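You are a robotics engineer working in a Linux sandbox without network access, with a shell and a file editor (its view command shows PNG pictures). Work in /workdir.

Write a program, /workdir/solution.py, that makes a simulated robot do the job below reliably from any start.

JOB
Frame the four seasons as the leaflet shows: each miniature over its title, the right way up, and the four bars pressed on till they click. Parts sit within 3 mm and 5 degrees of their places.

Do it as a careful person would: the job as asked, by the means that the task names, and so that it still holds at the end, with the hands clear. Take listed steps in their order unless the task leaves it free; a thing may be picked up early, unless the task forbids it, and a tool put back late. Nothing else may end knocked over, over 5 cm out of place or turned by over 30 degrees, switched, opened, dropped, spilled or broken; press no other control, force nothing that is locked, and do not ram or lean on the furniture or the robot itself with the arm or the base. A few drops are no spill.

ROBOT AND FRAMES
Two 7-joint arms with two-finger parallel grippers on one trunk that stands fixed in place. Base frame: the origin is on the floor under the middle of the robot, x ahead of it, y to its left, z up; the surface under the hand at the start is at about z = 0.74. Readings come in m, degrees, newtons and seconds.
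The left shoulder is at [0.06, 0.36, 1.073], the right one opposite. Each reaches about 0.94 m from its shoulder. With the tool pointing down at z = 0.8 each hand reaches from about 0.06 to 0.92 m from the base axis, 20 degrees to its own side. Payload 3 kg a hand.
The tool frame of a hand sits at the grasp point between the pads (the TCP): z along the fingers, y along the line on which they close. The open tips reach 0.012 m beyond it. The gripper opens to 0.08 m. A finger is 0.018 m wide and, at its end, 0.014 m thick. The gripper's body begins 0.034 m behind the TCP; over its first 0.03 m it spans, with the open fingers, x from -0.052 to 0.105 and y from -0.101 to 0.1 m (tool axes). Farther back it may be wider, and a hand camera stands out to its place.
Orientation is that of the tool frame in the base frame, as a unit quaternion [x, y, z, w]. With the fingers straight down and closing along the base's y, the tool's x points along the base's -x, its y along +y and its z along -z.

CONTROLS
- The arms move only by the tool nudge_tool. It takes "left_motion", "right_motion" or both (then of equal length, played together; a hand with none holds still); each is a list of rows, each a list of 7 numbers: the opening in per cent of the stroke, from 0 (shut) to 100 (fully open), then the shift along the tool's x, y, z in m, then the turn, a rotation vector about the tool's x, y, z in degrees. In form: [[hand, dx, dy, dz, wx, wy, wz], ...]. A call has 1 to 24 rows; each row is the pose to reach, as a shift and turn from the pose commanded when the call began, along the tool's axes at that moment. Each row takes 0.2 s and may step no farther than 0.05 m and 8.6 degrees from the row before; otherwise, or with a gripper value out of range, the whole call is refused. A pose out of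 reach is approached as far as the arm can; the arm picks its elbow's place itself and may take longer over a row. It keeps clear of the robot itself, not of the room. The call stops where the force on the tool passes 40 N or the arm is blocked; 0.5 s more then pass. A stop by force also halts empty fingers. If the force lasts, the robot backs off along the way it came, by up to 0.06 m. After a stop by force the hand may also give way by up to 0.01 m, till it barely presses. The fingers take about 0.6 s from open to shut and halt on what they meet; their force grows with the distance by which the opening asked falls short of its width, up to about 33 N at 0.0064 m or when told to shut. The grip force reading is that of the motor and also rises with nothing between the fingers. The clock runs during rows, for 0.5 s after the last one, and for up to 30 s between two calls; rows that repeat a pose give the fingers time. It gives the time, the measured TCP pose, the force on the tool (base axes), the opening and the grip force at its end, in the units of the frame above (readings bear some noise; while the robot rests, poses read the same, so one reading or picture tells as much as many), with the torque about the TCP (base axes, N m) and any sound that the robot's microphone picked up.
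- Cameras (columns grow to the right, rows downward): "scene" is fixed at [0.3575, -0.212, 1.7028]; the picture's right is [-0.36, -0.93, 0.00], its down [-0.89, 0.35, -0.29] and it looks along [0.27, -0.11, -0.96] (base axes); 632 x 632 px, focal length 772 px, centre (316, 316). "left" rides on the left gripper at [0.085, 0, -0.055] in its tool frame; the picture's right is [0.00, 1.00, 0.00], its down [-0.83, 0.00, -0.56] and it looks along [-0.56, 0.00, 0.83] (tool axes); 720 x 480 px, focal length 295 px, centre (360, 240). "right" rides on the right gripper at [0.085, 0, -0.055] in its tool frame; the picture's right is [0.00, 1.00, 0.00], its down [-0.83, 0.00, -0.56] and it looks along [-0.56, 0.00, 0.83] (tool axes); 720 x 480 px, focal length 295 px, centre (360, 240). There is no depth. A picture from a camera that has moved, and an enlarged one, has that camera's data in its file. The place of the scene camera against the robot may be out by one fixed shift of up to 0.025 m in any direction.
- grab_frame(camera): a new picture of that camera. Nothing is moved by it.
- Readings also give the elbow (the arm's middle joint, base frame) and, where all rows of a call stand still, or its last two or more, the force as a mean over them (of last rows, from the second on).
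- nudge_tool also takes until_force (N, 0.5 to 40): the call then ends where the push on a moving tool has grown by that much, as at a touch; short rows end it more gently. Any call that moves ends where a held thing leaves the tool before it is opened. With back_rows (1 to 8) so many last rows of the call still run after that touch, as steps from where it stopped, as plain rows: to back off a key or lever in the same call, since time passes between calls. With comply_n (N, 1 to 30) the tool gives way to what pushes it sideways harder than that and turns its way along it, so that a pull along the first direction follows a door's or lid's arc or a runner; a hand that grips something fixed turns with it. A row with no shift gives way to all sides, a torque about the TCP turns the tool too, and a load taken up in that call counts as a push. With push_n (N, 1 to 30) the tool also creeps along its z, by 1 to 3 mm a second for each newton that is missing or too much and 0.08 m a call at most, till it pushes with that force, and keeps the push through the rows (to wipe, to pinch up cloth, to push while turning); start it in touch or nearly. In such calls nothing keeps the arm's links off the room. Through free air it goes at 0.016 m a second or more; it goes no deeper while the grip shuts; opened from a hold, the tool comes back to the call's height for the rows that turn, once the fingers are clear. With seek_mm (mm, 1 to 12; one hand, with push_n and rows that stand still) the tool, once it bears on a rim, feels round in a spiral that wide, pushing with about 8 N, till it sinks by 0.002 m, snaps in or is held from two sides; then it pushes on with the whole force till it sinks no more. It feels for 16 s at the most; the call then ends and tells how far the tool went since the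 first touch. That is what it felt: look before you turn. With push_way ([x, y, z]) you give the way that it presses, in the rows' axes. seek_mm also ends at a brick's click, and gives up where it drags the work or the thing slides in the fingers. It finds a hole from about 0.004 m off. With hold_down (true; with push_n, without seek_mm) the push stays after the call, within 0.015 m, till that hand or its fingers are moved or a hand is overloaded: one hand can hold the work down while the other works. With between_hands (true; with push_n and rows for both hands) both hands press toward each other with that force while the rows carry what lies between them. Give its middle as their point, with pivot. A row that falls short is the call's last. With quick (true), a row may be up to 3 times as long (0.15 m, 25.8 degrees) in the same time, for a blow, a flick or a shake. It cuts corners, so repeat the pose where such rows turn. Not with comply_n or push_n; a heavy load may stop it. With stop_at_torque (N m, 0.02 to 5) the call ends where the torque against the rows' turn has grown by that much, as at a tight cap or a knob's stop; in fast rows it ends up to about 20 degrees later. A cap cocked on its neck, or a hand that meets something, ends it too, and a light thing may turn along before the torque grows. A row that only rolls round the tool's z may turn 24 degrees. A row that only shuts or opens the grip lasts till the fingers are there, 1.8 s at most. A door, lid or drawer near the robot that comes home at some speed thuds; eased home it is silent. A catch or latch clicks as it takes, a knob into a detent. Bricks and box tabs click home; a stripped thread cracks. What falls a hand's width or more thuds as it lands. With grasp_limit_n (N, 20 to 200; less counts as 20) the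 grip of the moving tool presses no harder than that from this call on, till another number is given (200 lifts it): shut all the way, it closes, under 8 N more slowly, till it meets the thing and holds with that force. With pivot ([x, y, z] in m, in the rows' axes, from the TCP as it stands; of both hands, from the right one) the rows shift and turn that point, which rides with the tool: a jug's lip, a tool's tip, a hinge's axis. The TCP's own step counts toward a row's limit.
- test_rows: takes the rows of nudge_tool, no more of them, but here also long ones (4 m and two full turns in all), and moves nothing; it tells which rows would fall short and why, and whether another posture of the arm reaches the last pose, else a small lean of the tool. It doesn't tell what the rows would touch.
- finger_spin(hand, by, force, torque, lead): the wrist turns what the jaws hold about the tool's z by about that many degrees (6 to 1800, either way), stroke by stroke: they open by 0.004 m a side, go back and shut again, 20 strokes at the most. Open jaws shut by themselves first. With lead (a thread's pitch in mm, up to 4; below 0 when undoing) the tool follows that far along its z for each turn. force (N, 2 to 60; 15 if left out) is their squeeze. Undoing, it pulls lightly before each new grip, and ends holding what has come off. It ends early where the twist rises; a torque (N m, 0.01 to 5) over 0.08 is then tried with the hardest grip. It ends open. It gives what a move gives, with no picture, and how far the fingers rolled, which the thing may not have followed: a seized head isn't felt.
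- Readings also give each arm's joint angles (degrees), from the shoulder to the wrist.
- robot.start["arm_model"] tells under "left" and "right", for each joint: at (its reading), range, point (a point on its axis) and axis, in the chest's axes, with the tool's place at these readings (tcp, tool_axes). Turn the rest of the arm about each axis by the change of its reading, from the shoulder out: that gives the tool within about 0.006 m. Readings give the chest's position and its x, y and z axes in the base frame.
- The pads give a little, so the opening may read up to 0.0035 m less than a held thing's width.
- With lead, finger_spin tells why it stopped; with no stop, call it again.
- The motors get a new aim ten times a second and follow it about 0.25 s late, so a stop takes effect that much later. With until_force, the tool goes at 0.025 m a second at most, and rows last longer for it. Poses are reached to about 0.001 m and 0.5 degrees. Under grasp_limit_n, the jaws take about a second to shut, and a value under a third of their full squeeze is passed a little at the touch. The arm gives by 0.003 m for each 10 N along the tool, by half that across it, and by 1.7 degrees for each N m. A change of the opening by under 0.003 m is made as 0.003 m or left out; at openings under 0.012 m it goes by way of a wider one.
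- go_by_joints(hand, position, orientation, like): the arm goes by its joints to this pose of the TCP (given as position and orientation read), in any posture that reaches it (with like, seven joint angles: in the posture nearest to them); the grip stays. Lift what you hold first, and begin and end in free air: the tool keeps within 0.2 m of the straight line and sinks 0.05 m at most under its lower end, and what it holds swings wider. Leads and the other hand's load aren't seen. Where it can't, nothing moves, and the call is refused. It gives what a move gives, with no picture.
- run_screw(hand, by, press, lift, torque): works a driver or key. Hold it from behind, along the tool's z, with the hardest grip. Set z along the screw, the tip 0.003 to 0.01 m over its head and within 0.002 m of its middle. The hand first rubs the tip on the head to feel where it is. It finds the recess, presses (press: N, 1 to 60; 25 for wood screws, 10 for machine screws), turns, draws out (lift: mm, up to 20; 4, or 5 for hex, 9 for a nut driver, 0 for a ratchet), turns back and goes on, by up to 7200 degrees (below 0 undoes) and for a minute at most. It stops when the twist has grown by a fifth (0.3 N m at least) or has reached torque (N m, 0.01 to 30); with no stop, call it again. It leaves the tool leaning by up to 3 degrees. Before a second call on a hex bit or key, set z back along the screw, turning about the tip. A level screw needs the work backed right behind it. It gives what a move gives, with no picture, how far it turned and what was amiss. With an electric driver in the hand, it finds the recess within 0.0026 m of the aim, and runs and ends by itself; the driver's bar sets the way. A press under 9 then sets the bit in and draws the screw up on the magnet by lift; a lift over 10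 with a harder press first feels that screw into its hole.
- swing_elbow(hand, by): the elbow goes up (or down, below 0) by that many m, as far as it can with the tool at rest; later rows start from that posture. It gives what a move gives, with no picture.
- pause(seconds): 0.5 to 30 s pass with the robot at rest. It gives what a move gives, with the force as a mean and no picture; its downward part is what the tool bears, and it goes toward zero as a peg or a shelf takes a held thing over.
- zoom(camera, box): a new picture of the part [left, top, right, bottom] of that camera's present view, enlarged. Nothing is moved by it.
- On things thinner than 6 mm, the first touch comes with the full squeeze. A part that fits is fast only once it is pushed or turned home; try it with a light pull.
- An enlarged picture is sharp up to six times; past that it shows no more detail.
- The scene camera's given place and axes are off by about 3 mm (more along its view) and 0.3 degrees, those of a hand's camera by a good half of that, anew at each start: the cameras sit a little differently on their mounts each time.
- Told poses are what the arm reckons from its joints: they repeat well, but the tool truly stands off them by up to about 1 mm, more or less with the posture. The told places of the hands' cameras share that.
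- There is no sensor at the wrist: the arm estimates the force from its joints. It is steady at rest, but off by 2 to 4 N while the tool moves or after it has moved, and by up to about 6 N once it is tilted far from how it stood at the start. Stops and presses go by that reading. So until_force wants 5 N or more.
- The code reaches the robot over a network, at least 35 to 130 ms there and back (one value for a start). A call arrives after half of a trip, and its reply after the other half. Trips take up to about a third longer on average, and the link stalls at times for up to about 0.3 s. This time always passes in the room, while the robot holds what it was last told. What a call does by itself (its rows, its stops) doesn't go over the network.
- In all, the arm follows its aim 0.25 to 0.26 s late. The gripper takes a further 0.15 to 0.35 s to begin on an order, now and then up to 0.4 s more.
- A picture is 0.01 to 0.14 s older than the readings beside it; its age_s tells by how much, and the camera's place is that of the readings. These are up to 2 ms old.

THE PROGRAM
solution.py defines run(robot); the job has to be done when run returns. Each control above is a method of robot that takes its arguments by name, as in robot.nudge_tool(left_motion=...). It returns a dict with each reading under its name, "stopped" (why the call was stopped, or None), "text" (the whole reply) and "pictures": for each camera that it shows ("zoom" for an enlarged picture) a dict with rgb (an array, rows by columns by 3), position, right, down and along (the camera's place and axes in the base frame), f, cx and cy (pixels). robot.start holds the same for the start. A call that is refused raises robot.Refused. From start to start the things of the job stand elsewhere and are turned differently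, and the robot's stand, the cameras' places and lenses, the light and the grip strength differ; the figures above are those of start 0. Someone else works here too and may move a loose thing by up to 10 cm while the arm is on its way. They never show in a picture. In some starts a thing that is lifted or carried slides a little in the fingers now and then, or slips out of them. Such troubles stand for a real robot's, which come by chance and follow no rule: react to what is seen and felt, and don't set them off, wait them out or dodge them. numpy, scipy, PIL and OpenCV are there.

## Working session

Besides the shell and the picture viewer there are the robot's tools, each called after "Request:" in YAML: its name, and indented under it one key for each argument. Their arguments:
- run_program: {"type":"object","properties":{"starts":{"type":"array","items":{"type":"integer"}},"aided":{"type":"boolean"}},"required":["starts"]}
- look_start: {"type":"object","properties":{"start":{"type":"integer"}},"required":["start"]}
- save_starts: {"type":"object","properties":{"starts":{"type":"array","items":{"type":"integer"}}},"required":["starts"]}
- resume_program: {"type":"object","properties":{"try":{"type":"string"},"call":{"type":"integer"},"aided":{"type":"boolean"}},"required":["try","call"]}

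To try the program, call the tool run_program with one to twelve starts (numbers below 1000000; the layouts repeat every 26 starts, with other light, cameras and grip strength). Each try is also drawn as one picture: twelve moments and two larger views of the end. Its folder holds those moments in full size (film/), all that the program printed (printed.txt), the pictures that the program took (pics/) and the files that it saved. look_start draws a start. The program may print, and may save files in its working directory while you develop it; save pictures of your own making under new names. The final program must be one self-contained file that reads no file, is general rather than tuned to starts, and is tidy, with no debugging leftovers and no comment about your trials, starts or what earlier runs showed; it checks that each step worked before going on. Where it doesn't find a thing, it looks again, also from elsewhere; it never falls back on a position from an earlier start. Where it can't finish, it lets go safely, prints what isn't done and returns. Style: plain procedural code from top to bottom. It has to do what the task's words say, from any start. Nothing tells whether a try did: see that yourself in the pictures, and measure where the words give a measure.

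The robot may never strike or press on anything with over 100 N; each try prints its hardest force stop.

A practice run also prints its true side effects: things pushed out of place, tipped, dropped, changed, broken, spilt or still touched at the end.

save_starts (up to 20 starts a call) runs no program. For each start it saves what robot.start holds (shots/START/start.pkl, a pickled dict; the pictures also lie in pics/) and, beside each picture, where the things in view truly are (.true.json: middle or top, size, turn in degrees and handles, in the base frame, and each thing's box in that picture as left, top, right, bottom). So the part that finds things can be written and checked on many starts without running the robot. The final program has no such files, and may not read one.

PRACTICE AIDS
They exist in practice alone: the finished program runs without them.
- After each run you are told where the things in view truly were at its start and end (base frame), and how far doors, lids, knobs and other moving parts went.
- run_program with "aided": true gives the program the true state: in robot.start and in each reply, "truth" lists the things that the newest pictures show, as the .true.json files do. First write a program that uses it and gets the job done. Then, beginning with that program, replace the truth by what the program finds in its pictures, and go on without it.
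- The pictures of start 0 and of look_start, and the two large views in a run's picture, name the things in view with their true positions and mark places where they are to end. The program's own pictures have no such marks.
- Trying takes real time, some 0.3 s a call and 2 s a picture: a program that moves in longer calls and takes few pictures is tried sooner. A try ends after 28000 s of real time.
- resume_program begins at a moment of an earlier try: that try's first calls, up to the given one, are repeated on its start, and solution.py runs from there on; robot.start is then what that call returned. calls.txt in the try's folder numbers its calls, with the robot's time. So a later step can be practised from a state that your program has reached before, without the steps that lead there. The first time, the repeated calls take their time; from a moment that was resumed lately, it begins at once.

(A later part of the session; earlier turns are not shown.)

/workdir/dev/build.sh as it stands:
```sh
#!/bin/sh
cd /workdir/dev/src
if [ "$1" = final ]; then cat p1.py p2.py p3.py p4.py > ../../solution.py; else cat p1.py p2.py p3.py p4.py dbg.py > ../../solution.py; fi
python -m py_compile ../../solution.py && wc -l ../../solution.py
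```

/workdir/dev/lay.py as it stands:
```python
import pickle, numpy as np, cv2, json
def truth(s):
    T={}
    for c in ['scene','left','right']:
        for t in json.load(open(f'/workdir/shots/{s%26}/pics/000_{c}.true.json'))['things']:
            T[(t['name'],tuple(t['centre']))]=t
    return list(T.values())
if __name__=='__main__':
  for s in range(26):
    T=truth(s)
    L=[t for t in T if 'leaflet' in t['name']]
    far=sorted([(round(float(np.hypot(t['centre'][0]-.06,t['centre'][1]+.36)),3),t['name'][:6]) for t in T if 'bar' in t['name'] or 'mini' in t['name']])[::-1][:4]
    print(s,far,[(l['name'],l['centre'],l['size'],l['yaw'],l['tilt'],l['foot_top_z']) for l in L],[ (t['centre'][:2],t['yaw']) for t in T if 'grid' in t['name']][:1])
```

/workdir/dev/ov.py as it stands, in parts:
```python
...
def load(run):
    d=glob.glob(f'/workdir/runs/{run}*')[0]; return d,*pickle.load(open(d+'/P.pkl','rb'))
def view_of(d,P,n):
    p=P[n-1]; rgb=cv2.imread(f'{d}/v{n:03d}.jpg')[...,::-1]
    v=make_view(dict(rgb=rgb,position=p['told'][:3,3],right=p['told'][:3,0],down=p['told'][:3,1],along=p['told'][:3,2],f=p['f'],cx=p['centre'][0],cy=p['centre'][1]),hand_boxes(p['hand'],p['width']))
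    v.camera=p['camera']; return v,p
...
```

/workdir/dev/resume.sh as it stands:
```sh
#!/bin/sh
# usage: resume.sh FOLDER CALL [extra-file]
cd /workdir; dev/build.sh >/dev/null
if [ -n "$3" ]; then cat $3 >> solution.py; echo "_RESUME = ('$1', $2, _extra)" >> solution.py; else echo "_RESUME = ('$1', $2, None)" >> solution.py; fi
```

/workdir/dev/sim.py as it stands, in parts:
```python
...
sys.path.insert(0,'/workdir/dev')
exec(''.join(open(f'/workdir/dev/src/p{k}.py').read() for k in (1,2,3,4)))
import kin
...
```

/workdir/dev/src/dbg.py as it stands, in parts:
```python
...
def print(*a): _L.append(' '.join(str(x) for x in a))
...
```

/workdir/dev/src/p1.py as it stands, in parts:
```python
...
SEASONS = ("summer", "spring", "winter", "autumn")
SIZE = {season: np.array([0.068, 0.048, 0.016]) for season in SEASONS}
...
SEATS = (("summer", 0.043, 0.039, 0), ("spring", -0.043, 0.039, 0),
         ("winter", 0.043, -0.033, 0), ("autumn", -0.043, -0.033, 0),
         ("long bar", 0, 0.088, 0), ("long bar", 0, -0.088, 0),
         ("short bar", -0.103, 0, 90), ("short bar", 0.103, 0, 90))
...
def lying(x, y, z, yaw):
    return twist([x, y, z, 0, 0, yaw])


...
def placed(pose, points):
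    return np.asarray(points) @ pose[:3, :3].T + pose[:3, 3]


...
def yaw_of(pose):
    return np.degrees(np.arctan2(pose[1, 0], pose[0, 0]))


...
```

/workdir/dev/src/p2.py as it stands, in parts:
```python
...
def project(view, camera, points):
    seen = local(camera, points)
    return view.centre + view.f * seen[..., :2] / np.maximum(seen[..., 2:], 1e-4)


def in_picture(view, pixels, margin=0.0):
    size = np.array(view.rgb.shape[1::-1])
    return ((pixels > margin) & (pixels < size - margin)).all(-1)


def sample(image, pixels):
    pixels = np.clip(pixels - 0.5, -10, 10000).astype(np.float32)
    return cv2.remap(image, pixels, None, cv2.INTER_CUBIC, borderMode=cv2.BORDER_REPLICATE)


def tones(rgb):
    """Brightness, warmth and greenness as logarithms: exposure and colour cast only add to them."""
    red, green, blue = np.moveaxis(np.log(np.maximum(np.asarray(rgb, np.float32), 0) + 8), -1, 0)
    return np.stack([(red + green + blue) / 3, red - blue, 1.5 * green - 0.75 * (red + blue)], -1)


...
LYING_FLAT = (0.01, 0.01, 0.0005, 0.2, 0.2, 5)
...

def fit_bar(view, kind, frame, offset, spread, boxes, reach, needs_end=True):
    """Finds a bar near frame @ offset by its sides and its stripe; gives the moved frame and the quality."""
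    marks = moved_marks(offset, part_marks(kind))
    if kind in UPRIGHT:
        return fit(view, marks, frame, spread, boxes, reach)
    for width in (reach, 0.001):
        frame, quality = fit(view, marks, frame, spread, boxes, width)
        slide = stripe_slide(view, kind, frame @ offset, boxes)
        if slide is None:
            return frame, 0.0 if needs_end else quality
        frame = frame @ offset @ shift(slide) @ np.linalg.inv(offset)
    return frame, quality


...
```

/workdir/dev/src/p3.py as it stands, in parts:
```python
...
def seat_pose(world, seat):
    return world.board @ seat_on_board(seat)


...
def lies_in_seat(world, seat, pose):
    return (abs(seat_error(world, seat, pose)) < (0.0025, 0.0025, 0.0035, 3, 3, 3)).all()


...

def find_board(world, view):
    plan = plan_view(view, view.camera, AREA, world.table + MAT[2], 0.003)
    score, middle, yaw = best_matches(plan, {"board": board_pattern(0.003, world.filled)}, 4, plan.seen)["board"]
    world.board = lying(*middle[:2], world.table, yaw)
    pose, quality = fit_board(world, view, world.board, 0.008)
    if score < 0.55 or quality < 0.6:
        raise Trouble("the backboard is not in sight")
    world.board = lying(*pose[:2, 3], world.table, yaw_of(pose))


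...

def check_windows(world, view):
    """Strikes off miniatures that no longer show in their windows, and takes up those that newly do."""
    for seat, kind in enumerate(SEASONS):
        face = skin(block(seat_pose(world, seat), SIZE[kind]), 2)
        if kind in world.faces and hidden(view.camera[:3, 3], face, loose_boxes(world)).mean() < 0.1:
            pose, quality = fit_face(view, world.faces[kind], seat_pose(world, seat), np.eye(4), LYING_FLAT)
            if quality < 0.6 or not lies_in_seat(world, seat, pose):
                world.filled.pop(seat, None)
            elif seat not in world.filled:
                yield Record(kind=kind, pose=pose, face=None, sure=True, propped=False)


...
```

```bash
cd /workdir; head -64 runs/033_start5/log.txt | cut -c1-200
```

```text
@394 survey
survey TROUBLE the hand fell short of its place
Looking again: the hand fell short of its place.
@400 survey
  bar sight_fallen_bars pic1 q=0.95 d=[-0.13  0.02  0.09  0.    0.    0.41]
  bar triangulate pic2 q=0.99 d=[ 0.05 -0.11 -0.24 -0.02  0.07 -0.03]
inspect [1.8s] fallen long bar found True sure False propped False (0.512,-0.231,0.7396,98) tilt 0.0 pic2
survey [6.4s] board (0.672,-0.230,0.7396,-90) wall -0.536 foot 0.899 front 0.344 clutter 3039 sho(0.683,-0.081,0.7396,-0) sho(0.712,-0.033,0.7396,-8) fal(0.512,-0.231,0.7396,98)
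next_move [0.4s] seat 4 fallen long bar [0. 0. 0.] place (0.524,-0.406,0.7396,143)
  bar measure_loose pic3 q=0.98 d=[-1.41  0.26  0.65  0.   -0.18 -0.06]
  grip fallen long bar pic4 edge q=0.99 w=0.0234 d=[-0.   -0.14 -0.29  0.    0.27  0.01]
pick [0.1s] fallen long bar w=0.0234 stance [ 0.51 -0.23  0.78 98.36 -0.3   0.21] grip [-0.   -0.14 -0.29  0.    0.27  0.01]
  grip fallen long bar pic5 edge q=0.86 w=0.023 d=[ 0.03  0.02  1.6  -0.    0.17  0.14]
  t=819.9 row 7 (right hand): the force on the tool changed by as much as  [] F=[1.2, -1.2, -1.8] w=0.023
@420 survey
  bar sight_fallen_bars pic6 q=1.00 d=[ 0.37  1.24  0.1   0.03  0.   -0.49]
  bar triangulate pic7 q=1.00 d=[-0.06 -0.18 -0.59  0.18 -0.07  0.03]
inspect [2.0s] fallen long bar found True sure False propped False (0.523,-0.404,0.7396,144) tilt 0.0 pic7
survey [6.6s] board (0.672,-0.230,0.7396,-90) wall -0.536 foot 0.899 front 0.346 clutter 3044 sho(0.712,-0.033,0.7396,-8) sho(0.682,-0.081,0.7396,-0) fal(0.523,-0.404,0.7396,144)
next_move [0.0s] seat 4 fallen long bar [180.   0.   0.] place None
  bar measure_loose pic8 q=0.98 d=[-0.29  0.03  0.68  0.   -0.18  0.14]
  grip fallen long bar pic9 edge q=0.97 w=0.0234 d=[-0.02  0.08  1.04 -0.   -0.46  0.06]
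pick [0.2s] fallen long bar w=0.0234 stance [  0.52  -0.4    0.78 -36.43   0.34  -0.1 ] grip [-0.02  0.08  1.04 -0.   -0.46  0.06]
  grip fallen long bar pic10 edge q=1.00 w=0.023 d=[-0.03  0.01  2.02 -0.   -0.1   0.06]
  left w=0.0501 off=[ 0.46 -0.18 -0.06  0.02  0.05  0.03] F=[-0.3, -0.7, -4.5] q=[ 30  24  -7 134 114  83  21]
  left w=0.0501 off=[ 0.35  0.22 -0.26  0.02  0.05  0.03] F=[-1.7, -1.1, -2.5] q=[ 34  27  -3 129 119  78  21]
  left w=0.0279 off=[ 0.35 -0.68  0.24  0.02  0.05  0.03] F=[-2.8, -0.7, -2.6] q=[ 34  27  -3 129 119  78  21]
  left w=0.0238 off=[ 0.35 -0.38  0.24  0.02  0.05  0.03] F=[-4.0, -0.2, -2.2] q=[ 34  27  -3 129 119  78  21]
  left w=0.0238 off=[ 0.25 -0.48  0.34 -0.04 -0.12  0.09] F=[-3.0, -1.0, -2.3] q=[ 34  27  -3 129 119  78  21]
  left w=0.0238 off=[ 0.02  0.35 -0.26 -0.12  0.09  0.17] F=[-2.1, -1.9, -1.5] q=[ 40  27  -9 129 120  81 -68]
  bar measure_loose pic11 q=0.80 d=[-0.14  0.09 -0.13 -0.02 -0.9  -0.39]
  left w=0.0498 off=[-0.38 -0.15 -0.06 -0.12  0.18 -0.07] F=[-2.0, -2.0, -1.4] q=[ 40  27  -9 129 120  81 -68]
  left w=0.0498 off=[-0.28 -0.36  0.24 -0.12  0.18 -0.07] F=[-2.2, -2.4, -2.1] q=[ 37  25 -14 134 115  86 -68]
  left w=0.0498 off=[ 0.26 -0.41 -0.06  0.14 -0.06  0.03] F=[-2.7, -1.7, -2.3] q=[ 30  24  -9 136 112  85  20]
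  left w=0.0798 off=[ 0.2   0.   -0.1   0.    0.11 -0.23] F=[-0.7, -1.8, -2.1] q=[ 18 -40 -14 153 -10  66  11]
  grip long bar pic12 edge q=0.92 w=0.0173 d=[-0.39 -0.    0.34  0.    0.81 -0.04]
  tuck [ 18  -5   1 148   2  36 -72] -> [ 18  -5   1 148   2  36 -72] room 0.072 -> 0.072 z 0.933
  grip long bar pic13 edge q=0.89 w=0.0173 d=[-0.09 -0.    0.16  0.13 -0.11  0.01]
  t=925.3 row 9 (right hand): the force on the tool changed by as much as  [] F=[1.4, -1.2, 0.1] w=0.0173
@465 survey
  face check_windows pic14 q=0.82 d=[ 0.29  0.19 -0.16 -0.06 -0.07  0.29]
survey [3.6s] board (0.672,-0.229,0.7396,-90) wall -0.536 foot 0.899 front 0.348 clutter 3054 lon(0.502,-0.167,0.7396,90) sho(0.712,-0.032,0.7396,-8) sho(0.684,-0.081,0.7396,-0)
next_move [0.0s] seat 4 long bar [180.   0.   0.] place None
  bar measure_loose pic15 q=0.88 d=[-1.7  -0.67  0.31  0.    0.1   0.1 ]
  grip long bar pic16 edge q=0.87 w=0.0173 d=[-0.4  -0.01  1.11  0.09  0.03  0.13]
pick [0.4s] long bar w=0.0173 stance [ 0.5  -0.2   0.78 89.91 -0.18  0.03] grip [-0.4  -0.01  1.11  0.09  0.03  0.13]
@477 insert
  tuck [ 15  21   0 129   0  30 -75] -> [ 49  25 -32 128  25  33 -92] room 0.104 -> 0.172 z 0.840
  grip long bar pic18 edge q=0.98 w=0.0173 d=[-0.2   0.   -0.25 -0.13 -0.01  0.01]
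  ERR [ 1.16  1.16 17.49 -0.21  0.01 -0.01]
  grip long bar pic20 edge q=0.99 w=0.0173 d=[ 0.   -0.02  0.29 -0.14 -0.15 -0.01]
  ERR [ 0.03 -0.2  -0.22 -0.35  0.21  0.03]
  t=975.1 row 12 (right hand): the force on the tool changed by as much as [] F=[0.5, -1.4, 0.7] w=0.0173
  grip long bar pic21 edge q=0.98 w=0.0173 d=[-0.02 -0.03  0.2  -0.14 -0.04 -0.01]
  LOW [-0.17  0.17  0.11 -0.2   0.16  0.07]
  bar finish pic22 q=0.94 d=[ 0.67  0.36  1.3   0.02 -0.04 -0.02]
SEATED [ 0.67  0.36  1.3   0.02 -0.04 -0.02]
  t=989.2 row 24 (right hand): the force on the tool changed by as much as ['heard: snap'] F=[4.0, -0.1, 1.7] w=0.0
  PRESS True [0.86 0.17 0.08]
@498 survey
survey [3.8s] board (0.672,-0.230,0.7396,-90) wall -0.536 foot 0.900 front 0.344 clutter 3098 sho(0.684,-0.082,0.7396,-0) sho(0.714,-0.033,0.7396,-8)
next_move [0.0s] seat 7 short bar [0. 0. 0.] place None
  bar measure_loose pic24 q=0.94 d=[-2.7   0.5   0.82 -0.03  0.15  0.22]
  grip short bar pic25 edge q=0.97 w=0.0172 d=[ 0.53 -0.07  1.08  0.2   0.09 -0.13]
```

View /workdir/runs/033_start5/film.png

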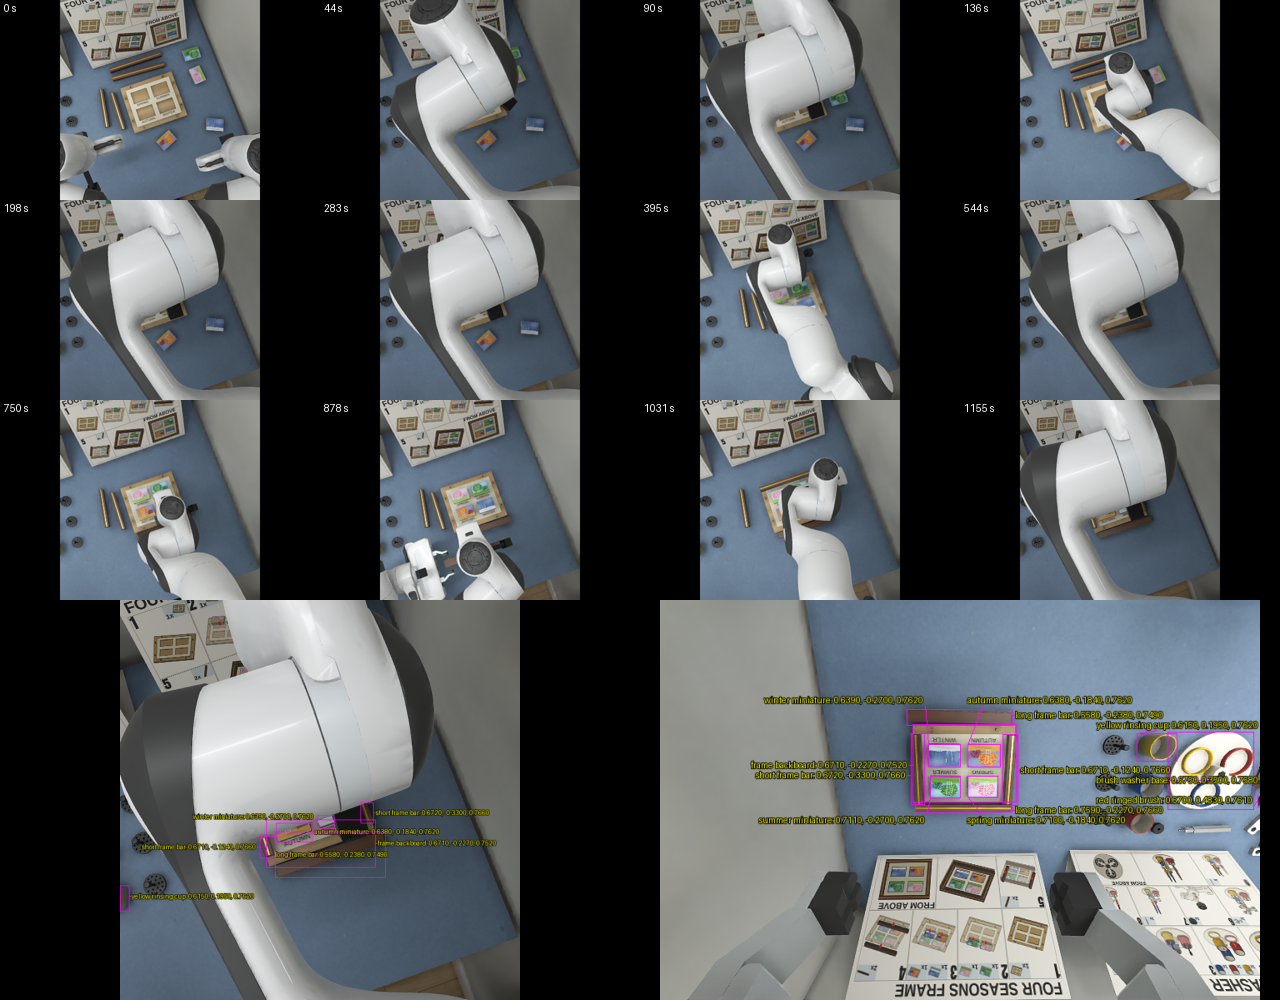

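```bash
cd /workdir; cat > dev/t28.py <<'EOF'
import sys,pickle,glob
exec(open('/workdir/dev/ov.py').read().split("if __name__")[0])
yes,no=[],[]
for d in sorted(glob.glob('/workdir/runs/03[01]_*')):
    P,F=pickle.load(open(d+'/P.pkl','rb'))
    for k,who,cam,pose,guess,marks,boxes in F:
        if who=='fit_board' and P[k-1]['hand'][2,3]>1.15 and len(P[k-1]['filled'])>=4:
            v,p=view_of(d,P,k); w=Record(board=lying(*pose[:2,3],p['table'],yaw_of(pose)),filled=p['filled'])
            for seat in range(4,8):
                pose2,q=fit_bar(v,SEATS[seat][0],seat_pose(w,seat),np.eye(4),LYING_FLAT,[],0.002,False)
                (yes if seat in w.filled else no).append((round(q,2),bool(lies_in_seat(w,seat,pose2)),d[-12:],k,seat))
print(len(yes),len(no)); print(sorted(yes)[:8]); print([y for y in yes if not y[1]]); print(sorted(no)[-8:])
EOF
python dev/t28.py
```

```text
222 278
[(0.0, True, '/030_start17', 109, 6), (0.0, True, '/030_start17', 110, 6), (np.float64(0.65), True, '/030_start16', 87, 4), (np.float64(0.73), True, '/030_start14', 131, 5), (np.float64(0.74), True, '/030_start14', 125, 5), (np.float64(0.77), True, '/030_start18', 93, 5), (np.float64(0.78), True, '/030_start18', 92, 5), (np.float64(0.8), False, '/031_start25', 85, 5)]
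[(np.float64(0.98), False, '/030_start14', 81, 4), (np.float64(0.99), False, '/030_start14', 107, 7), (np.float64(0.96), False, '/030_start16', 87, 5), (np.float64(0.97), False, '/030_start16', 94, 6), (np.float64(0.97), False, '/030_start17', 79, 5), (np.float64(0.88), False, '/030_start17', 86, 4), (np.float64(0.98), False, '/030_start17', 111, 5), (np.float64(0.97), False, '/030_start17', 117, 5), (np.float64(0.89), False, '/030_start17', 123, 4), (np.float64(0.99), False, '/030_start19', 87, 5), (np.float64(0.99), False, '/030_start19', 95, 7), (np.float64(0.89), False, '/030_start20', 76, 5), (np.float64(1.0), False, '/030_start20', 94, 4), (np.float64(1.0), False, '/030_start20', 101, 4), (np.float64(0.98), False, '/030_start20', 101, 6), (np.float64(0.98), False, 's/030_start3', 109, 4), (np.float64(0.98), False, '/031_start17', 97, 5), (np.float64(0.96), False, '/031_start17', 104, 5), (np.float64(0.99), False, '/031_start17', 111, 6), (np.float64(1.0), False, '/031_start18', 84, 4), (np.float64(1.0), False, '/031_start18', 84, 6), (np.float64(0.97), False, '/031_start21', 74, 4), (np.float64(0.96), False, '/031_start22', 70, 5), (np.float64(0.94), False, '/031_start22', 74, 5), (np.float64(0.96), False, '/031_start22', 83, 4), (np.float64(1.0), False, '/031_start22', 100, 6), (np.float64(0.94), False, '/031_start22', 100, 7), (np.float64(0.96), False, '/031_start23', 88, 4), (np.float64(0.99), False, '/031_start23', 102, 4), (np.float64(0.9), False, '/031_start23', 102, 6), (np.float64(1.0), False, '/031_start24', 104, 6), (np.float64(0.96), False, '/031_start24', 111, 5), (np.float64(0.89), False, '/031_start25', 67, 5), (np.float64(0.82), False, '/031_start25', 76, 5), (np.float64(0.8), False, '/031_start25', 85, 5), (np.float64(0.83), False, '/031_start25', 87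, 5), (np.float64(0.97), False, '/031_start25', 90, 5), (np.float64(0.8), False, '/031_start25', 100, 5), (np.float64(1.0), False, '/031_start25', 100, 6)]
[(np.float64(0.6), True, '/030_start18', 55, 6), (np.float64(0.6), True, '/031_start18', 48, 6), (np.float64(0.61), False, 's/030_start3', 82, 6), (np.float64(0.61), False, 's/030_start3', 95, 6), (np.float64(0.61), True, 's/030_start3', 78, 6), (np.float64(0.65), True, '/030_start18', 93, 6), (np.float64(0.65), True, 's/030_start3', 64, 6), (np.float64(0.7), True, '/031_start23', 72, 6)]
```

```bash
cd /workdir; cat > dev/t28.py <<'EOF'
import sys,pickle,glob
exec(open('/workdir/dev/ov.py').read().split("if __name__")[0])
def stripe_contrast(view, kind, pose):
    length, _, height = SIZE[kind]
    x, y = np.meshgrid(np.linspace(-0.45, 0.45, 30) * length, (-0.0055, 0, 0.0055))
    pixels = project(view, view.camera, placed(pose, np.stack([x, y, np.full_like(x, height)], -1)))
    if not in_picture(view,pixels).all(): return 9
    light = tones(sample(view.rgb, pixels))[..., 0]
    return np.median(light[1] - np.maximum(light[0], light[2]))
yes,no=[],[]
for d in sorted(glob.glob('/workdir/runs/03[01]_*')+glob.glob('/workdir/runs/027_*')):
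    P,F=pickle.load(open(d+'/P.pkl','rb'))
    for k,who,cam,pose,guess,marks,boxes in F:
        if who=='fit_board' and P[k-1]['hand'][2,3]>1.15 and len(P[k-1]['filled'])>=4:
            v,p=view_of(d,P,k); w=Record(board=lying(*pose[:2,3],p['table'],yaw_of(pose)),filled=p['filled'])
            for seat in range(4,8):
                q=stripe_contrast(v,SEATS[seat][0],seat_pose(w,seat))
                (yes if seat in w.filled else no).append((round(float(q),2),d[-12:],k,seat))
print(len(yes),len(no)); print(sorted(yes)[:8],sorted(yes)[-3:]); print(sorted(no)[-8:])
EOF
python dev/t28.py
```

```text
306 378
[(0.3, '/031_start23', 72, 5), (0.32, '/031_start23', 88, 5), (0.32, '/031_start23', 102, 5), (0.33, '/031_start23', 76, 5), (0.33, '/031_start23', 78, 5), (0.35, '/031_start23', 95, 5), (0.41, 's/027_start7', 73, 4), (0.41, 's/027_start7', 113, 4)] [(9.0, '/030_start17', 110, 5), (9.0, '/030_start17', 110, 6), (9.0, '/030_start17', 111, 5)]
[(0.07, 's/030_start3', 95, 6), (0.08, '/030_start15', 75, 7), (0.08, '/030_start15', 86, 7), (0.08, 's/027_start7', 64, 6), (0.08, 's/030_start3', 78, 6), (0.08, 's/030_start3', 82, 6), (0.08, 's/030_start3', 102, 6), (0.09, 's/027_start7', 73, 6)]
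```

```bash
cd /workdir; cat > dev/ed.py <<'EOF'
def edit(p, *pairs):
    p='/workdir/dev/src/'+p+'.py'; s=open(p).read()
    for a,b in pairs:
        assert s.count(a)==1,(p,a,s.count(a))
        s=s.replace(a,b)
    open(p,'w').write(s)
def swap(p, start, end, new):
    p='/workdir/dev/src/'+p+'.py'; s=open(p).read()
    i=s.index(start); j=s.index(end,i+1) if end else len(s)
    open(p,'w').write(s[:i]+new+s[j:])
EOF
python - <<'EOF'
exec(open('/workdir/dev/ed.py').read())
edit('p2',('''def fit_bar(''','''def lacks_stripe(view, kind, pose):
    """Tells whether the picture shows the top of a bar at this pose, and no stripe on it."""
    length, _, height = SIZE[kind]
    x, y = np.meshgrid(np.linspace(-0.45, 0.45, 30) * length, (-0.0055, 0, 0.0055))
    pixels = project(view, view.camera, placed(pose, np.stack([x, y, np.full_like(x, height)], -1)))
    left, middle, right = tones(sample(view.rgb, pixels))[..., 0]
    return in_picture(view, pixels).all() and np.quantile(middle - np.maximum(left, right), 0.6) < 0.15


def fit_bar('''))
edit('p3',('''def check_windows(''','''def check_bars(world, view):
    """Strikes off bars that no longer show in their seats."""
    for seat in list(world.filled):
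        if SEATS[seat][0] not in SEASONS and lacks_stripe(view, SEATS[seat][0], seat_pose(world, seat)):
            del world.filled[seat]


def check_windows('''),
('''    find_board(world, view)
''','''    find_board(world, view)
    check_bars(world, view)
'''))
EOF
dev/resume.sh 026_start5 394
```

```text
(no output)
```

Request:
resume_program:
  try: "026_start5"
  call: 394

```text
start 5: the program ran to its end; ended at 1016 s after 101 calls; force stops 0; side effects: none; picture: runs/034_start5/film.png
truly, at the start (base frame, m): frame backboard middle [0.671, -0.227, 0.752], turned -90.0 degrees; autumn miniature middle [0.508, -0.226, 0.748], turned 113.0 degrees; winter miniature middle [0.503, -0.43, 0.748], turned -114.0 degrees; spring miniature middle [0.719, -0.435, 0.748], turned 5.0 degrees; summer miniature middle [0.812, -0.444, 0.748], turned 89.0 degrees; long frame bar middle [0.81, -0.209, 0.752], turned -93.0 degrees; short frame bar middle [0.681, -0.079, 0.752], turned -90.0 degrees; long frame bar middle [0.853, -0.21, 0.752], turned -90.0 degrees; short frame bar middle [0.711, -0.03, 0.752], turned -98.0 degrees; rinsing grid middle [0.615, 0.112, 0.767], turned 90.0 degrees; rinsing grid middle [0.703, 0.112, 0.767], turned 90.0 degrees; yellow rinsing cup middle [0.615, 0.195, 0.762], turned 90.0 degrees; blue rinsing cup middle [0.703, 0.195, 0.762], turned 90.0 degrees; rinsing grid middle [0.791, 0.112, 0.767], turned 90.0 degrees; red rinsing cup middle [0.791, 0.195, 0.762], turned 90.0 degrees
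truly, at the end (base frame, m): frame backboard middle [0.671, -0.227, 0.752], turned -90.0 degrees; autumn miniature middle [0.638, -0.184, 0.762], turned -90.0 degrees; winter miniature middle [0.639, -0.27, 0.762], turned -90.0 degrees; spring miniature middle [0.71, -0.184, 0.762], turned -90.0 degrees; summer miniature middle [0.711, -0.27, 0.762], turned -90.0 degrees; long frame bar middle [0.515, -0.229, 0.749], turned -81.0 degrees; short frame bar middle [0.681, -0.079, 0.752], turned -90.0 degrees; long frame bar middle [0.56, -0.238, 0.749], turned -91.0 degrees; short frame bar middle [0.711, -0.03, 0.752], turned -98.0 degrees; rinsing grid middle [0.615, 0.112, 0.767], turned 90.0 degrees; rinsing grid middle [0.703, 0.112, 0.767], turned 90.0 degrees; yellow rinsing cup middle [0.615, 0.195, 0.762], turned 90.0 degrees; brush washer base middle [0.675, 0.35, 0.758], turned -90.0 degrees; red ringed brush middle [0.67, 0.483, 0.761], turned -90.0 degrees; frame leaflet middle [0.999, -0.238, 0.873], turned -89.0 degrees; rinsing grid middle [0.791, 0.112, 0.767], turned 90.0 degrees
Looking again: the hand fell short of its place.
Looking again: a move was stopped: stopped in row 7 (right hand): the held thing left the tool; the commanded pose is now the measured one.
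Looking again: no long bar is in sight.
Looking again: no long bar is in sight.
Looking again: the fingers met something at the fallen long bar.
Looking again: the fingers met something at the fallen long bar.
Looking again: no long bar is in sight.
Looking again: no long bar is in sight.
END filled [0, 1, 2, 3] elbow [0.069, 33.9, 0.0] cpu 50
```

```bash
cd /workdir; cat runs/034_start5/log.txt | grep -v tuck| cut -c1-200; python dev/ov.py 034_start5 1 2 3 4 5 6
```

```text
@394 survey
survey TROUBLE the hand fell short of its place
Looking again: the hand fell short of its place.
@400 survey
  bar sight_fallen_bars pic1 q=0.95 d=[-0.09  0.01  0.08  0.    0.    0.4 ]
  bar triangulate pic2 q=1.00 d=[ 0.05 -0.1  -0.18 -0.09  0.08 -0.03]
inspect [1.4s] fallen long bar found True sure False propped False (0.512,-0.231,0.7396,98) tilt 0.0 pic2
survey [5.3s] board (0.672,-0.230,0.7396,-90) wall -0.536 foot 0.901 front 0.344 clutter 3041 sho(0.712,-0.033,0.7396,-8) sho(0.683,-0.081,0.7396,-0) fal(0.512,-0.231,0.7396,98)
next_move [0.4s] seat 5 fallen long bar [0. 0. 0.] place (0.524,-0.406,0.7396,143)
  bar measure_loose pic3 q=0.97 d=[-1.83  0.07  0.66 -0.   -0.16 -0.01]
  t=809.5 row 7 (right hand): the held thing left the tool; the commanded  [] F=[0.2, -0.5, -0.7] w=0.0
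pick TROUBLE a move was stopped: stopped in row 7 (right hand): the held thing left the tool; the commanded pose is now the measured one
Looking again: a move was stopped: stopped in row 7 (right hand): the held thing left the tool; the commanded pose is now the measured one.
@417 survey
  bar sight_fallen_bars pic4 q=0.87 d=[-0.13 -0.11  0.15 -0.    0.01 -1.63]
  bar triangulate pic5 q=0.87 d=[ 1.6   0.04 -0.13 -0.15  0.05  0.02]
inspect [1.6s] fallen long bar found True sure False propped False (0.560,-0.239,0.7396,88) tilt 0.0 pic5
survey [5.4s] board (0.672,-0.229,0.7396,-90) wall -0.536 foot 0.897 front 0.288 clutter 3381 sho(0.712,-0.032,0.7396,-8) sho(0.682,-0.081,0.7396,-0) fal(0.560,-0.239,0.7396,88)
next_move TROUBLE no long bar is in sight
Looking again: no long bar is in sight.
@427 survey
  bar sight_fallen_bars pic6 q=0.84 d=[-0.88  0.1   0.01 -0.01 -0.02 -1.78]
  bar triangulate pic7 q=0.83 d=[ 1.24  0.1  -0.27 -0.13  0.04  0.02]
inspect [1.6s] fallen long bar found True sure False propped False (0.559,-0.240,0.7396,88) tilt 0.0 pic7
survey [5.8s] board (0.672,-0.230,0.7396,-90) wall -0.536 foot 0.891 front 0.286 clutter 3392 sho(0.682,-0.081,0.7396,-0) sho(0.711,-0.033,0.7396,-8) fal(0.559,-0.240,0.7396,88)
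next_move TROUBLE no long bar is in sight
Looking again: no long bar is in sight.
@438 survey
  bar sight_fallen_bars pic8 q=0.95 d=[ 1.86  0.73 -0.   -0.    0.01  0.46]
  bar triangulate pic9 q=1.00 d=[ 0.01 -0.05 -0.14 -0.    0.03 -0.01]
inspect [1.5s] fallen long bar found True sure False propped False (0.515,-0.230,0.7396,98) tilt 0.0 pic9
survey [4.9s] board (0.672,-0.229,0.7396,-90) wall -0.536 foot 0.899 front 0.464 clutter 2461 sho(0.682,-0.081,0.7396,-0) sho(0.712,-0.032,0.7396,-8) fal(0.515,-0.230,0.7396,98)
next_move [0.2s] seat 5 fallen long bar [0. 0. 0.] place (0.594,-0.406,0.7396,8)
  bar measure_loose pic10 q=0.98 d=[-2.09  0.45  0.56 -0.   -0.19  0.2 ]
  t=901.4 row 8 (right hand): the force on the tool changed by as much as  [] F=[0.4, -1.6, 1.3] w=0.0345
pick TROUBLE the fingers met something at the fallen long bar
Looking again: the fingers met something at the fallen long bar.
@453 survey
  bar sight_fallen_bars pic11 q=0.95 d=[2.04 0.72 0.03 0.   0.01 0.61]
  bar triangulate pic12 q=1.00 d=[-0.06 -0.02 -0.06  0.   -0.07  0.03]
inspect [1.7s] fallen long bar found True sure False propped False (0.515,-0.230,0.7396,99) tilt 0.0 pic12
survey [5.2s] board (0.672,-0.229,0.7396,-90) wall -0.536 foot 0.899 front 0.464 clutter 2382 sho(0.712,-0.032,0.7396,-8) sho(0.682,-0.081,0.7396,-0) fal(0.515,-0.230,0.7396,99)
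next_move [0.2s] seat 5 fallen long bar [0. 0. 0.] place (0.594,-0.406,0.7396,9)
  bar measure_loose pic13 q=0.98 d=[-1.9   0.14  0.66  0.   -0.17  0.04]
  t=934.8 row 8 (right hand): the force on the tool changed by as much as  [] F=[0.0, -1.1, 0.6] w=0.0341
pick TROUBLE the fingers met something at the fallen long bar
Looking again: the fingers met something at the fallen long bar.
@467 survey
  bar sight_fallen_bars pic14 q=0.92 d=[ 0.16  0.16  0.07  0.    0.02 -0.89]
  bar triangulate pic15 q=1.00 d=[-0.11 -0.29  0.82  0.11 -0.06 -0.03]
inspect [1.7s] fallen long bar found True sure False propped False (0.560,-0.239,0.7396,89) tilt 0.0 pic15
survey [5.7s] board (0.672,-0.229,0.7396,-90) wall -0.536 foot 0.899 front 0.395 clutter 3353 sho(0.711,-0.032,0.7396,-8) sho(0.681,-0.081,0.7396,-0) fal(0.560,-0.239,0.7396,89)
next_move TROUBLE no long bar is in sight
Looking again: no long bar is in sight.
@477 survey
  bar sight_fallen_bars pic16 q=0.92 d=[ 0.26 -0.28  0.13  0.    0.04 -0.94]
  bar triangulate pic17 q=1.00 d=[-0.06 -0.12  0.34  0.06 -0.06 -0.04]
inspect [1.7s] fallen long bar found True sure False propped False (0.560,-0.239,0.7396,89) tilt 0.0 pic17
survey [5.4s] board (0.672,-0.229,0.7396,-90) wall -0.536 foot 0.899 front 0.394 clutter 3413 sho(0.712,-0.032,0.7396,-8) sho(0.682,-0.081,0.7396,-0) fal(0.560,-0.239,0.7396,89)
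next_move TROUBLE no long bar is in sight
Looking again: no long bar is in sight.
@488 survey
  bar sight_fallen_bars pic18 q=0.79 d=[ 0.66 -1.44  0.1  -0.   -0.   -0.47]
  bar triangulate pic19 q=0.60 d=[-1.75  0.19 -0.69 -0.36 -0.06  0.  ]
inspect [1.7s] fallen long bar found True sure False propped True (0.563,-0.239,0.7461,89) tilt 1.9 pic19
survey [5.7s] board (0.672,-0.229,0.7396,-90) wall -0.536 foot 0.900 front 0.346 clutter 3400 sho(0.682,-0.081,0.7396,-0) sho(0.712,-0.032,0.7396,-8) fal(0.563,-0.239,0.7461,89)
```

View /workdir/dev/a.png

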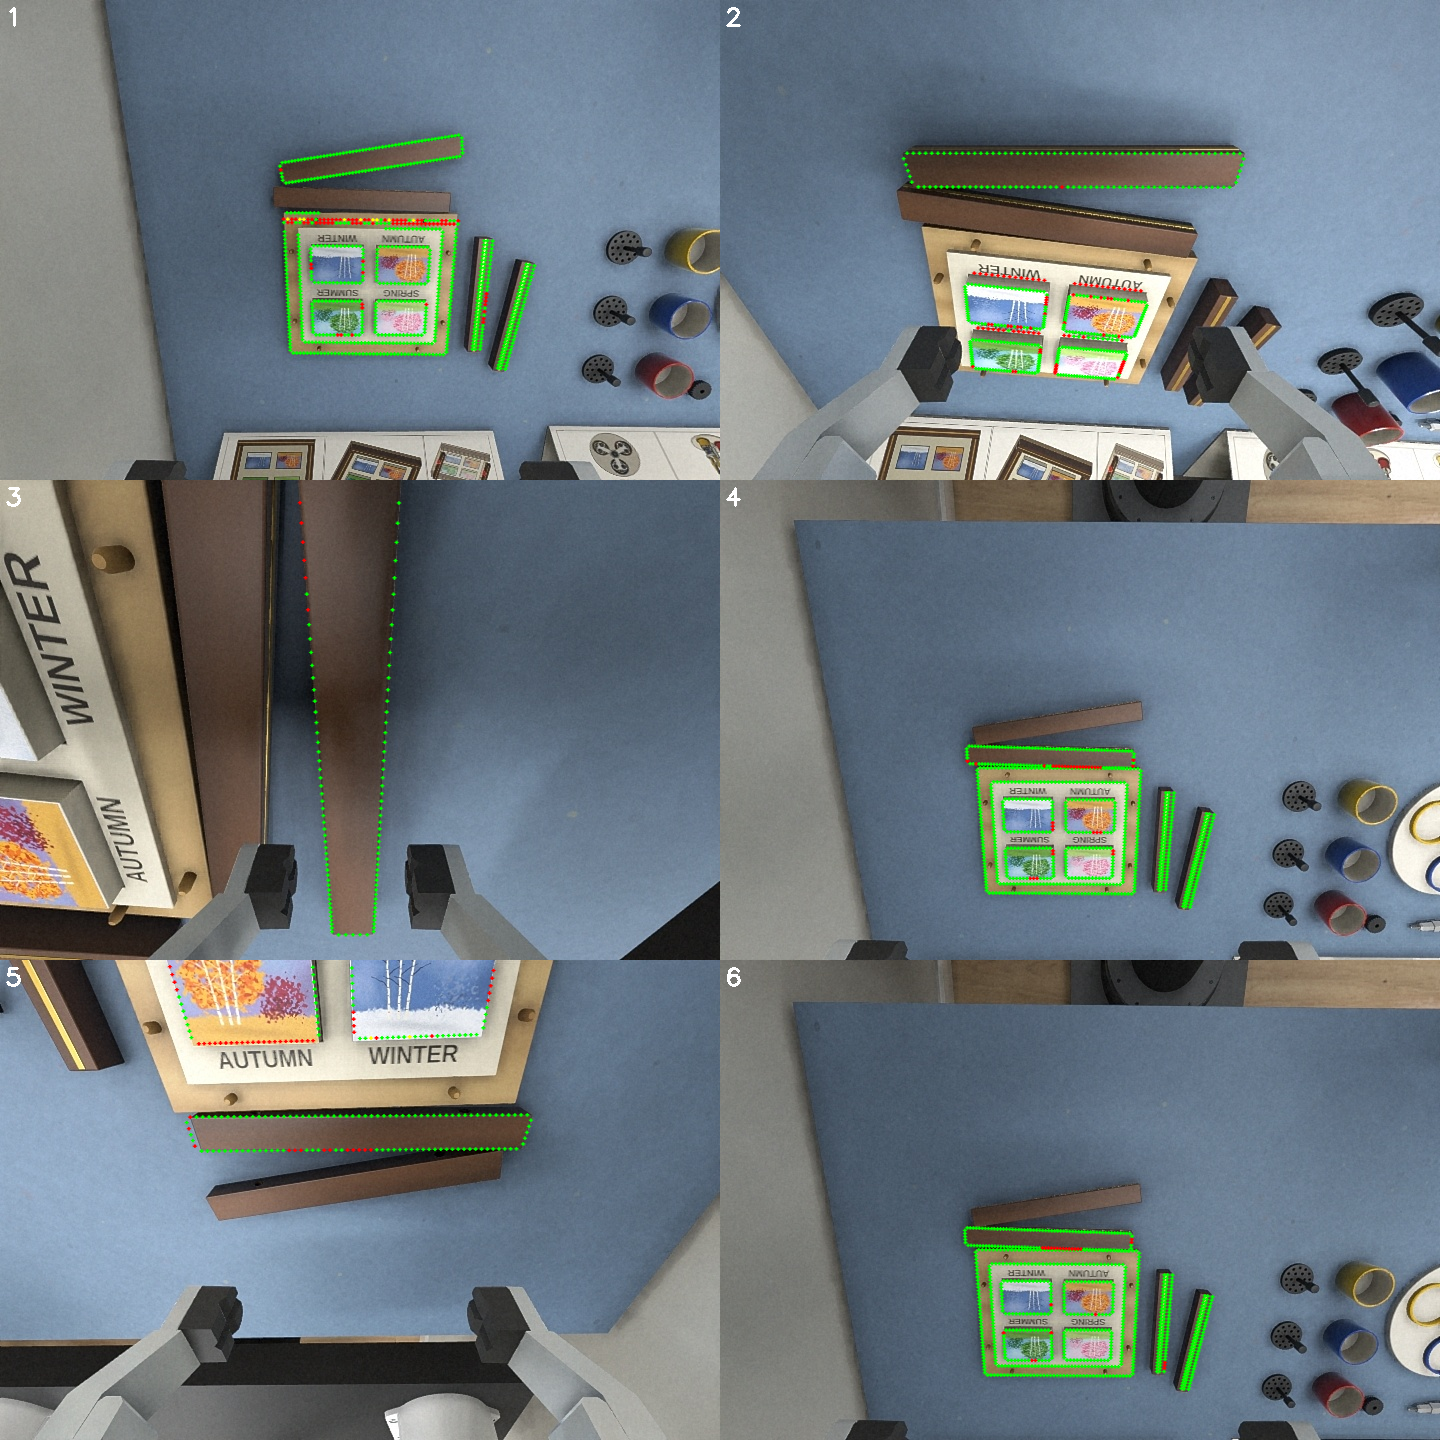

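```bash
cd /workdir; cat dev/sim.py; grep -h "no longer where" runs/0{2[0-9],3[0-9]}_*/log.txt | grep Looking | sort | uniq -c; for f in $(grep -l "no longer where" runs/0{27,30,31}_*/log.txt); do echo $f $(grep "Looking.*no longer" $f | cut -c16-30); done
```

```text
"""Offline kinematic dry run of the whole job with perception replaced by the truth."""
import sys,time,os
sys.path.insert(0,'/workdir/dev')
exec(''.join(open(f'/workdir/dev/src/p{k}.py').read() for k in (1,2,3,4)))
import kin
from lay import truth
np.set_printoptions(precision=1,suppress=True,linewidth=200)
def make(s,rng=None):
    T=truth(s); w=Record(table=.74,filled={},loose=[],held=None,width=.08,opening=.08,grip=None,span=None,handled=None,clicked=False,faces={},calibrated=False,mount=np.eye(4)); cl=[]
    for t in T:
        n=t['name']; P=lying(*t['centre'][:2],.74,t['yaw'])
        if 'backboard' in n: w.board=P
        elif 'mini' in n: w.loose.append(Record(kind=n.split()[0],pose=P,propped=False))
        elif 'long' in n: w.loose.append(Record(kind='long bar',pose=P,propped=False))
        elif 'short' in n: w.loose.append(Record(kind='short bar',pose=P@turn(z=90),propped=False))
    g=np.array([t['centre'][:2] for t in T if 'grid' in t['name']]).min(0)
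    cl=[(g[0]+k*.088+r*np.cos(a),g[1]+r*np.sin(a)) for k in range(3) for r in (0,.01,.022) for a in np.arange(0,6.3,.2)]
    w.foot=g[0]+.268; w.wall=g[1]-.645; w.front=g[0]-.27; w.clutter=cKDTree(np.array(cl))
    if rng is not None:
        for _ in range(2):
          p=w.loose[rng.integers(8)]
          for _ in range(200):
            a=rng.uniform(0,6.3); r=rng.uniform(.03,.1); P=shift(r*np.cos(a),r*np.sin(a))@p.pose@turn(z=rng.uniform(-25,25))
            pts=placed(P,skin(block(np.eye(4),SIZE[p.kind]),1))
            if pts[:,1].min()>w.wall+.01 and pts[:,0].max()<w.foot-.01 and all(gap_to(b,pts).min()>.015 for b in loose_boxes(w,p)+board_boxes(w)) and clutter_gap(w,pts)>.015: p.pose=P; break
    return w
class Robot:
    class Refused(Exception): pass
    def __init__(s,w):
        s.w=w; s.q=kin.AT.copy(); s.log=[]; s.tag=''; s.n=0; s.tucks=0; s.start={'arm_model':kin._s['arm_model'],'chest position':[0,0,1.073],'chest axes':np.eye(3).tolist()}
    def note(s,G=None):
        T,J,P,A=kin.fk(s.q); sv=np.linalg.svd(J*np.array([1,1,1,.3,.3,.3])[:,None])[1][-1]
        clr=P[3][1]-s.w.wall-max(.111*A[3][1]+.055*np.sqrt(1-A[3][1]**2),.06)
        s.log.append((clr,s.q[3],sv,abs(s.q[2]),0 if G is None else np.linalg.norm((G-T)[:3,3]),s.tag,s.q.copy(),T))
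        return {'right_position':T[:3,3],'right_orientation':Rotation.from_matrix(T[:3,:3]).as_quat(),'stopped':None,'text':'','right_elbow':P[3],'right_joint angles':s.q.copy(),
                'right_gripper_width':max(s.w.opening,s.w.span if s.w.held or s.closing else 0)}
    closing=False
    def nudge_tool(s,right_motion,**k):
        s.n+=1
        for row in right_motion:
            G=s.w.hand@twist(row[1:]); s.q=kin.ik(s.q,G); r=s.note(G)
        return r
    def go_by_joints(s,hand,position,orientation,like):
        G=shift(*position); G[:3,:3]=Rotation.from_quat(orientation).as_matrix(); q0=s.q; s.tucks+=1
        s.q=kin.ik(np.array(like,float),G,like=np.array(like,float)); s.dev=max(getattr(s,'dev',0),np.linalg.norm((kin.fk((q0+s.q)/2)[0]-G)[:3,3]) if G[2,3]<1.1 else 0); return s.note()
def measure_loose(w,p): w.robot.closing=True; w.span=w.robot.span
def measure_grip(w,exact=True): w.robot.closing=False
def measure_board(w): pass
def touch(w,goal,force=7): move(w,goal); return False
def lower(w,seat,h): move(w,hand_for(w,seat_pose(w,seat))); return 0
def line_up(w,seat,h): move(w,hand_for(w,seat_pose(w,seat)@shift(z=h)))
def finish(w,seat,part):
    w.loose=[o for o in w.loose if o is not part]; w.filled[seat]=seat_on_board(seat)
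def simulate(s,rng=None):
    w=make(s,rng); R=w.robot=Robot(w); w.hand=kin.fk(R.q)[0]; w.joints=R.q.copy(); o=''; t0=time.time()
    if 'arm_model' in globals(): w.arm=arm_model(R.start)
    def over(): set_opening(w,STROKE); travel(w,hand_pose(OVERVIEWS[0]))
    try:
        R.tag='ov'; over(); R.tag='cal'
        n=sum(go_to_see(w,w.board[:3,3],0.27,bearing(w.board[:3,3])+yaw,pitch) for yaw,pitch in CALIBRATION_VIEWS); o+=f'cal{n}'
    except Trouble as e: o+=f' [cal {e}]'
    for it in range(22):
        if len(w.filled)==8: break
        seat=next_seat(w)
        try:
            over(); part,g,pl=next_move(w,seat); R.span=g.span; R.tag=f'{seat}p'
            if pl is not None:
                gap=hand_room(w,part.pose@g.pose,g.opening,loose_boxes(w,part)+board_boxes(w)); e=Rotation.from_matrix((g.pose@DOWN)[:3,:3]).as_euler('ZYX',degrees=True)
                o+=f' [{seat}{part.kind[:3]} {np.round(e).astype(int)} g{gap*1e3:.1f} {np.linalg.norm(pl[:2,3]-part.pose[:2,3]):.2f}]'
            pick(w,part,g); R.tag=f'{seat}'+('i' if pl is None else 'a')
            if pl is None: insert(w,seat); finish(w,seat,part)
            else: set_aside(w,pl)
        except Trouble as e:
            o+=f' [{seat} FAIL {str(e)[:22]}]'; w.held=None; finish(w,seat,[p for p in w.loose if p.kind==SEATS[seat][0]][0])
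    L=R.log; a=min(L,key=lambda l:l[0]); b=max(L,key=lambda l:l[1]); c=min(L,key=lambda l:l[2]); d=max(L,key=lambda l:l[3]); e=max(L,key=lambda l:l[4])
    print(f'{s}: clr {a[0]*1e3:.0f}@{a[5]} q4 {b[1]:.0f}@{b[5]} sv {c[2]:.3f}@{c[5]} q3 {d[3]:.0f}@{d[5]} err {e[4]*1e3:.0f}@{e[5]} tk{R.tucks}/{getattr(R,"dev",0)*1e3:.0f}',' '.join(o.split()),f'{time.time()-t0:.0f}s',flush=True); return R
if 'CALIBRATION_VIEWS' not in globals(): CALIBRATION_VIEWS=((-75, 15), (0, 15), (0, -15), (80, 20), (100, -10), (175, 20))
if __name__=='__main__':
    for s in map(int,sys.argv[1:]): simulate(s,np.random.default_rng(s) if s>=26 else None)
     23 Looking again: the backboard is no longer where it was.
      6 Looking again: the long bar is no longer where it was.
      4 Looking again: the short bar is no longer where it was.
      4 Looking again: the spring is no longer where it was.
     12 Looking again: the summer is no longer where it was.
      4 Looking again: the winter is no longer where it was.
runs/027_start11/log.txt the long bar is
runs/027_start3/log.txt the summer is n the summer is n the summer is n the summer is n the summer is n the summer is n
runs/027_start9/log.txt the spring is n
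runs/030_start14/log.txt the backboard i the backboard i the backboard i the backboard i the backboard i the backboard i the backboard i the backboard i
runs/030_start15/log.txt the short bar i
runs/030_start16/log.txt the spring is n
runs/030_start17/log.txt the backboard i the backboard i the backboard i the backboard i the backboard i the backboard i the backboard i
runs/030_start18/log.txt the backboard i the backboard i the backboard i the backboard i
runs/030_start19/log.txt the backboard i the backboard i
runs/030_start20/log.txt the long bar is the backboard i the backboard i
runs/031_start14/log.txt the summer is n
runs/031_start23/log.txt the long bar is
runs/031_start25/log.txt the short bar i the short bar i
```

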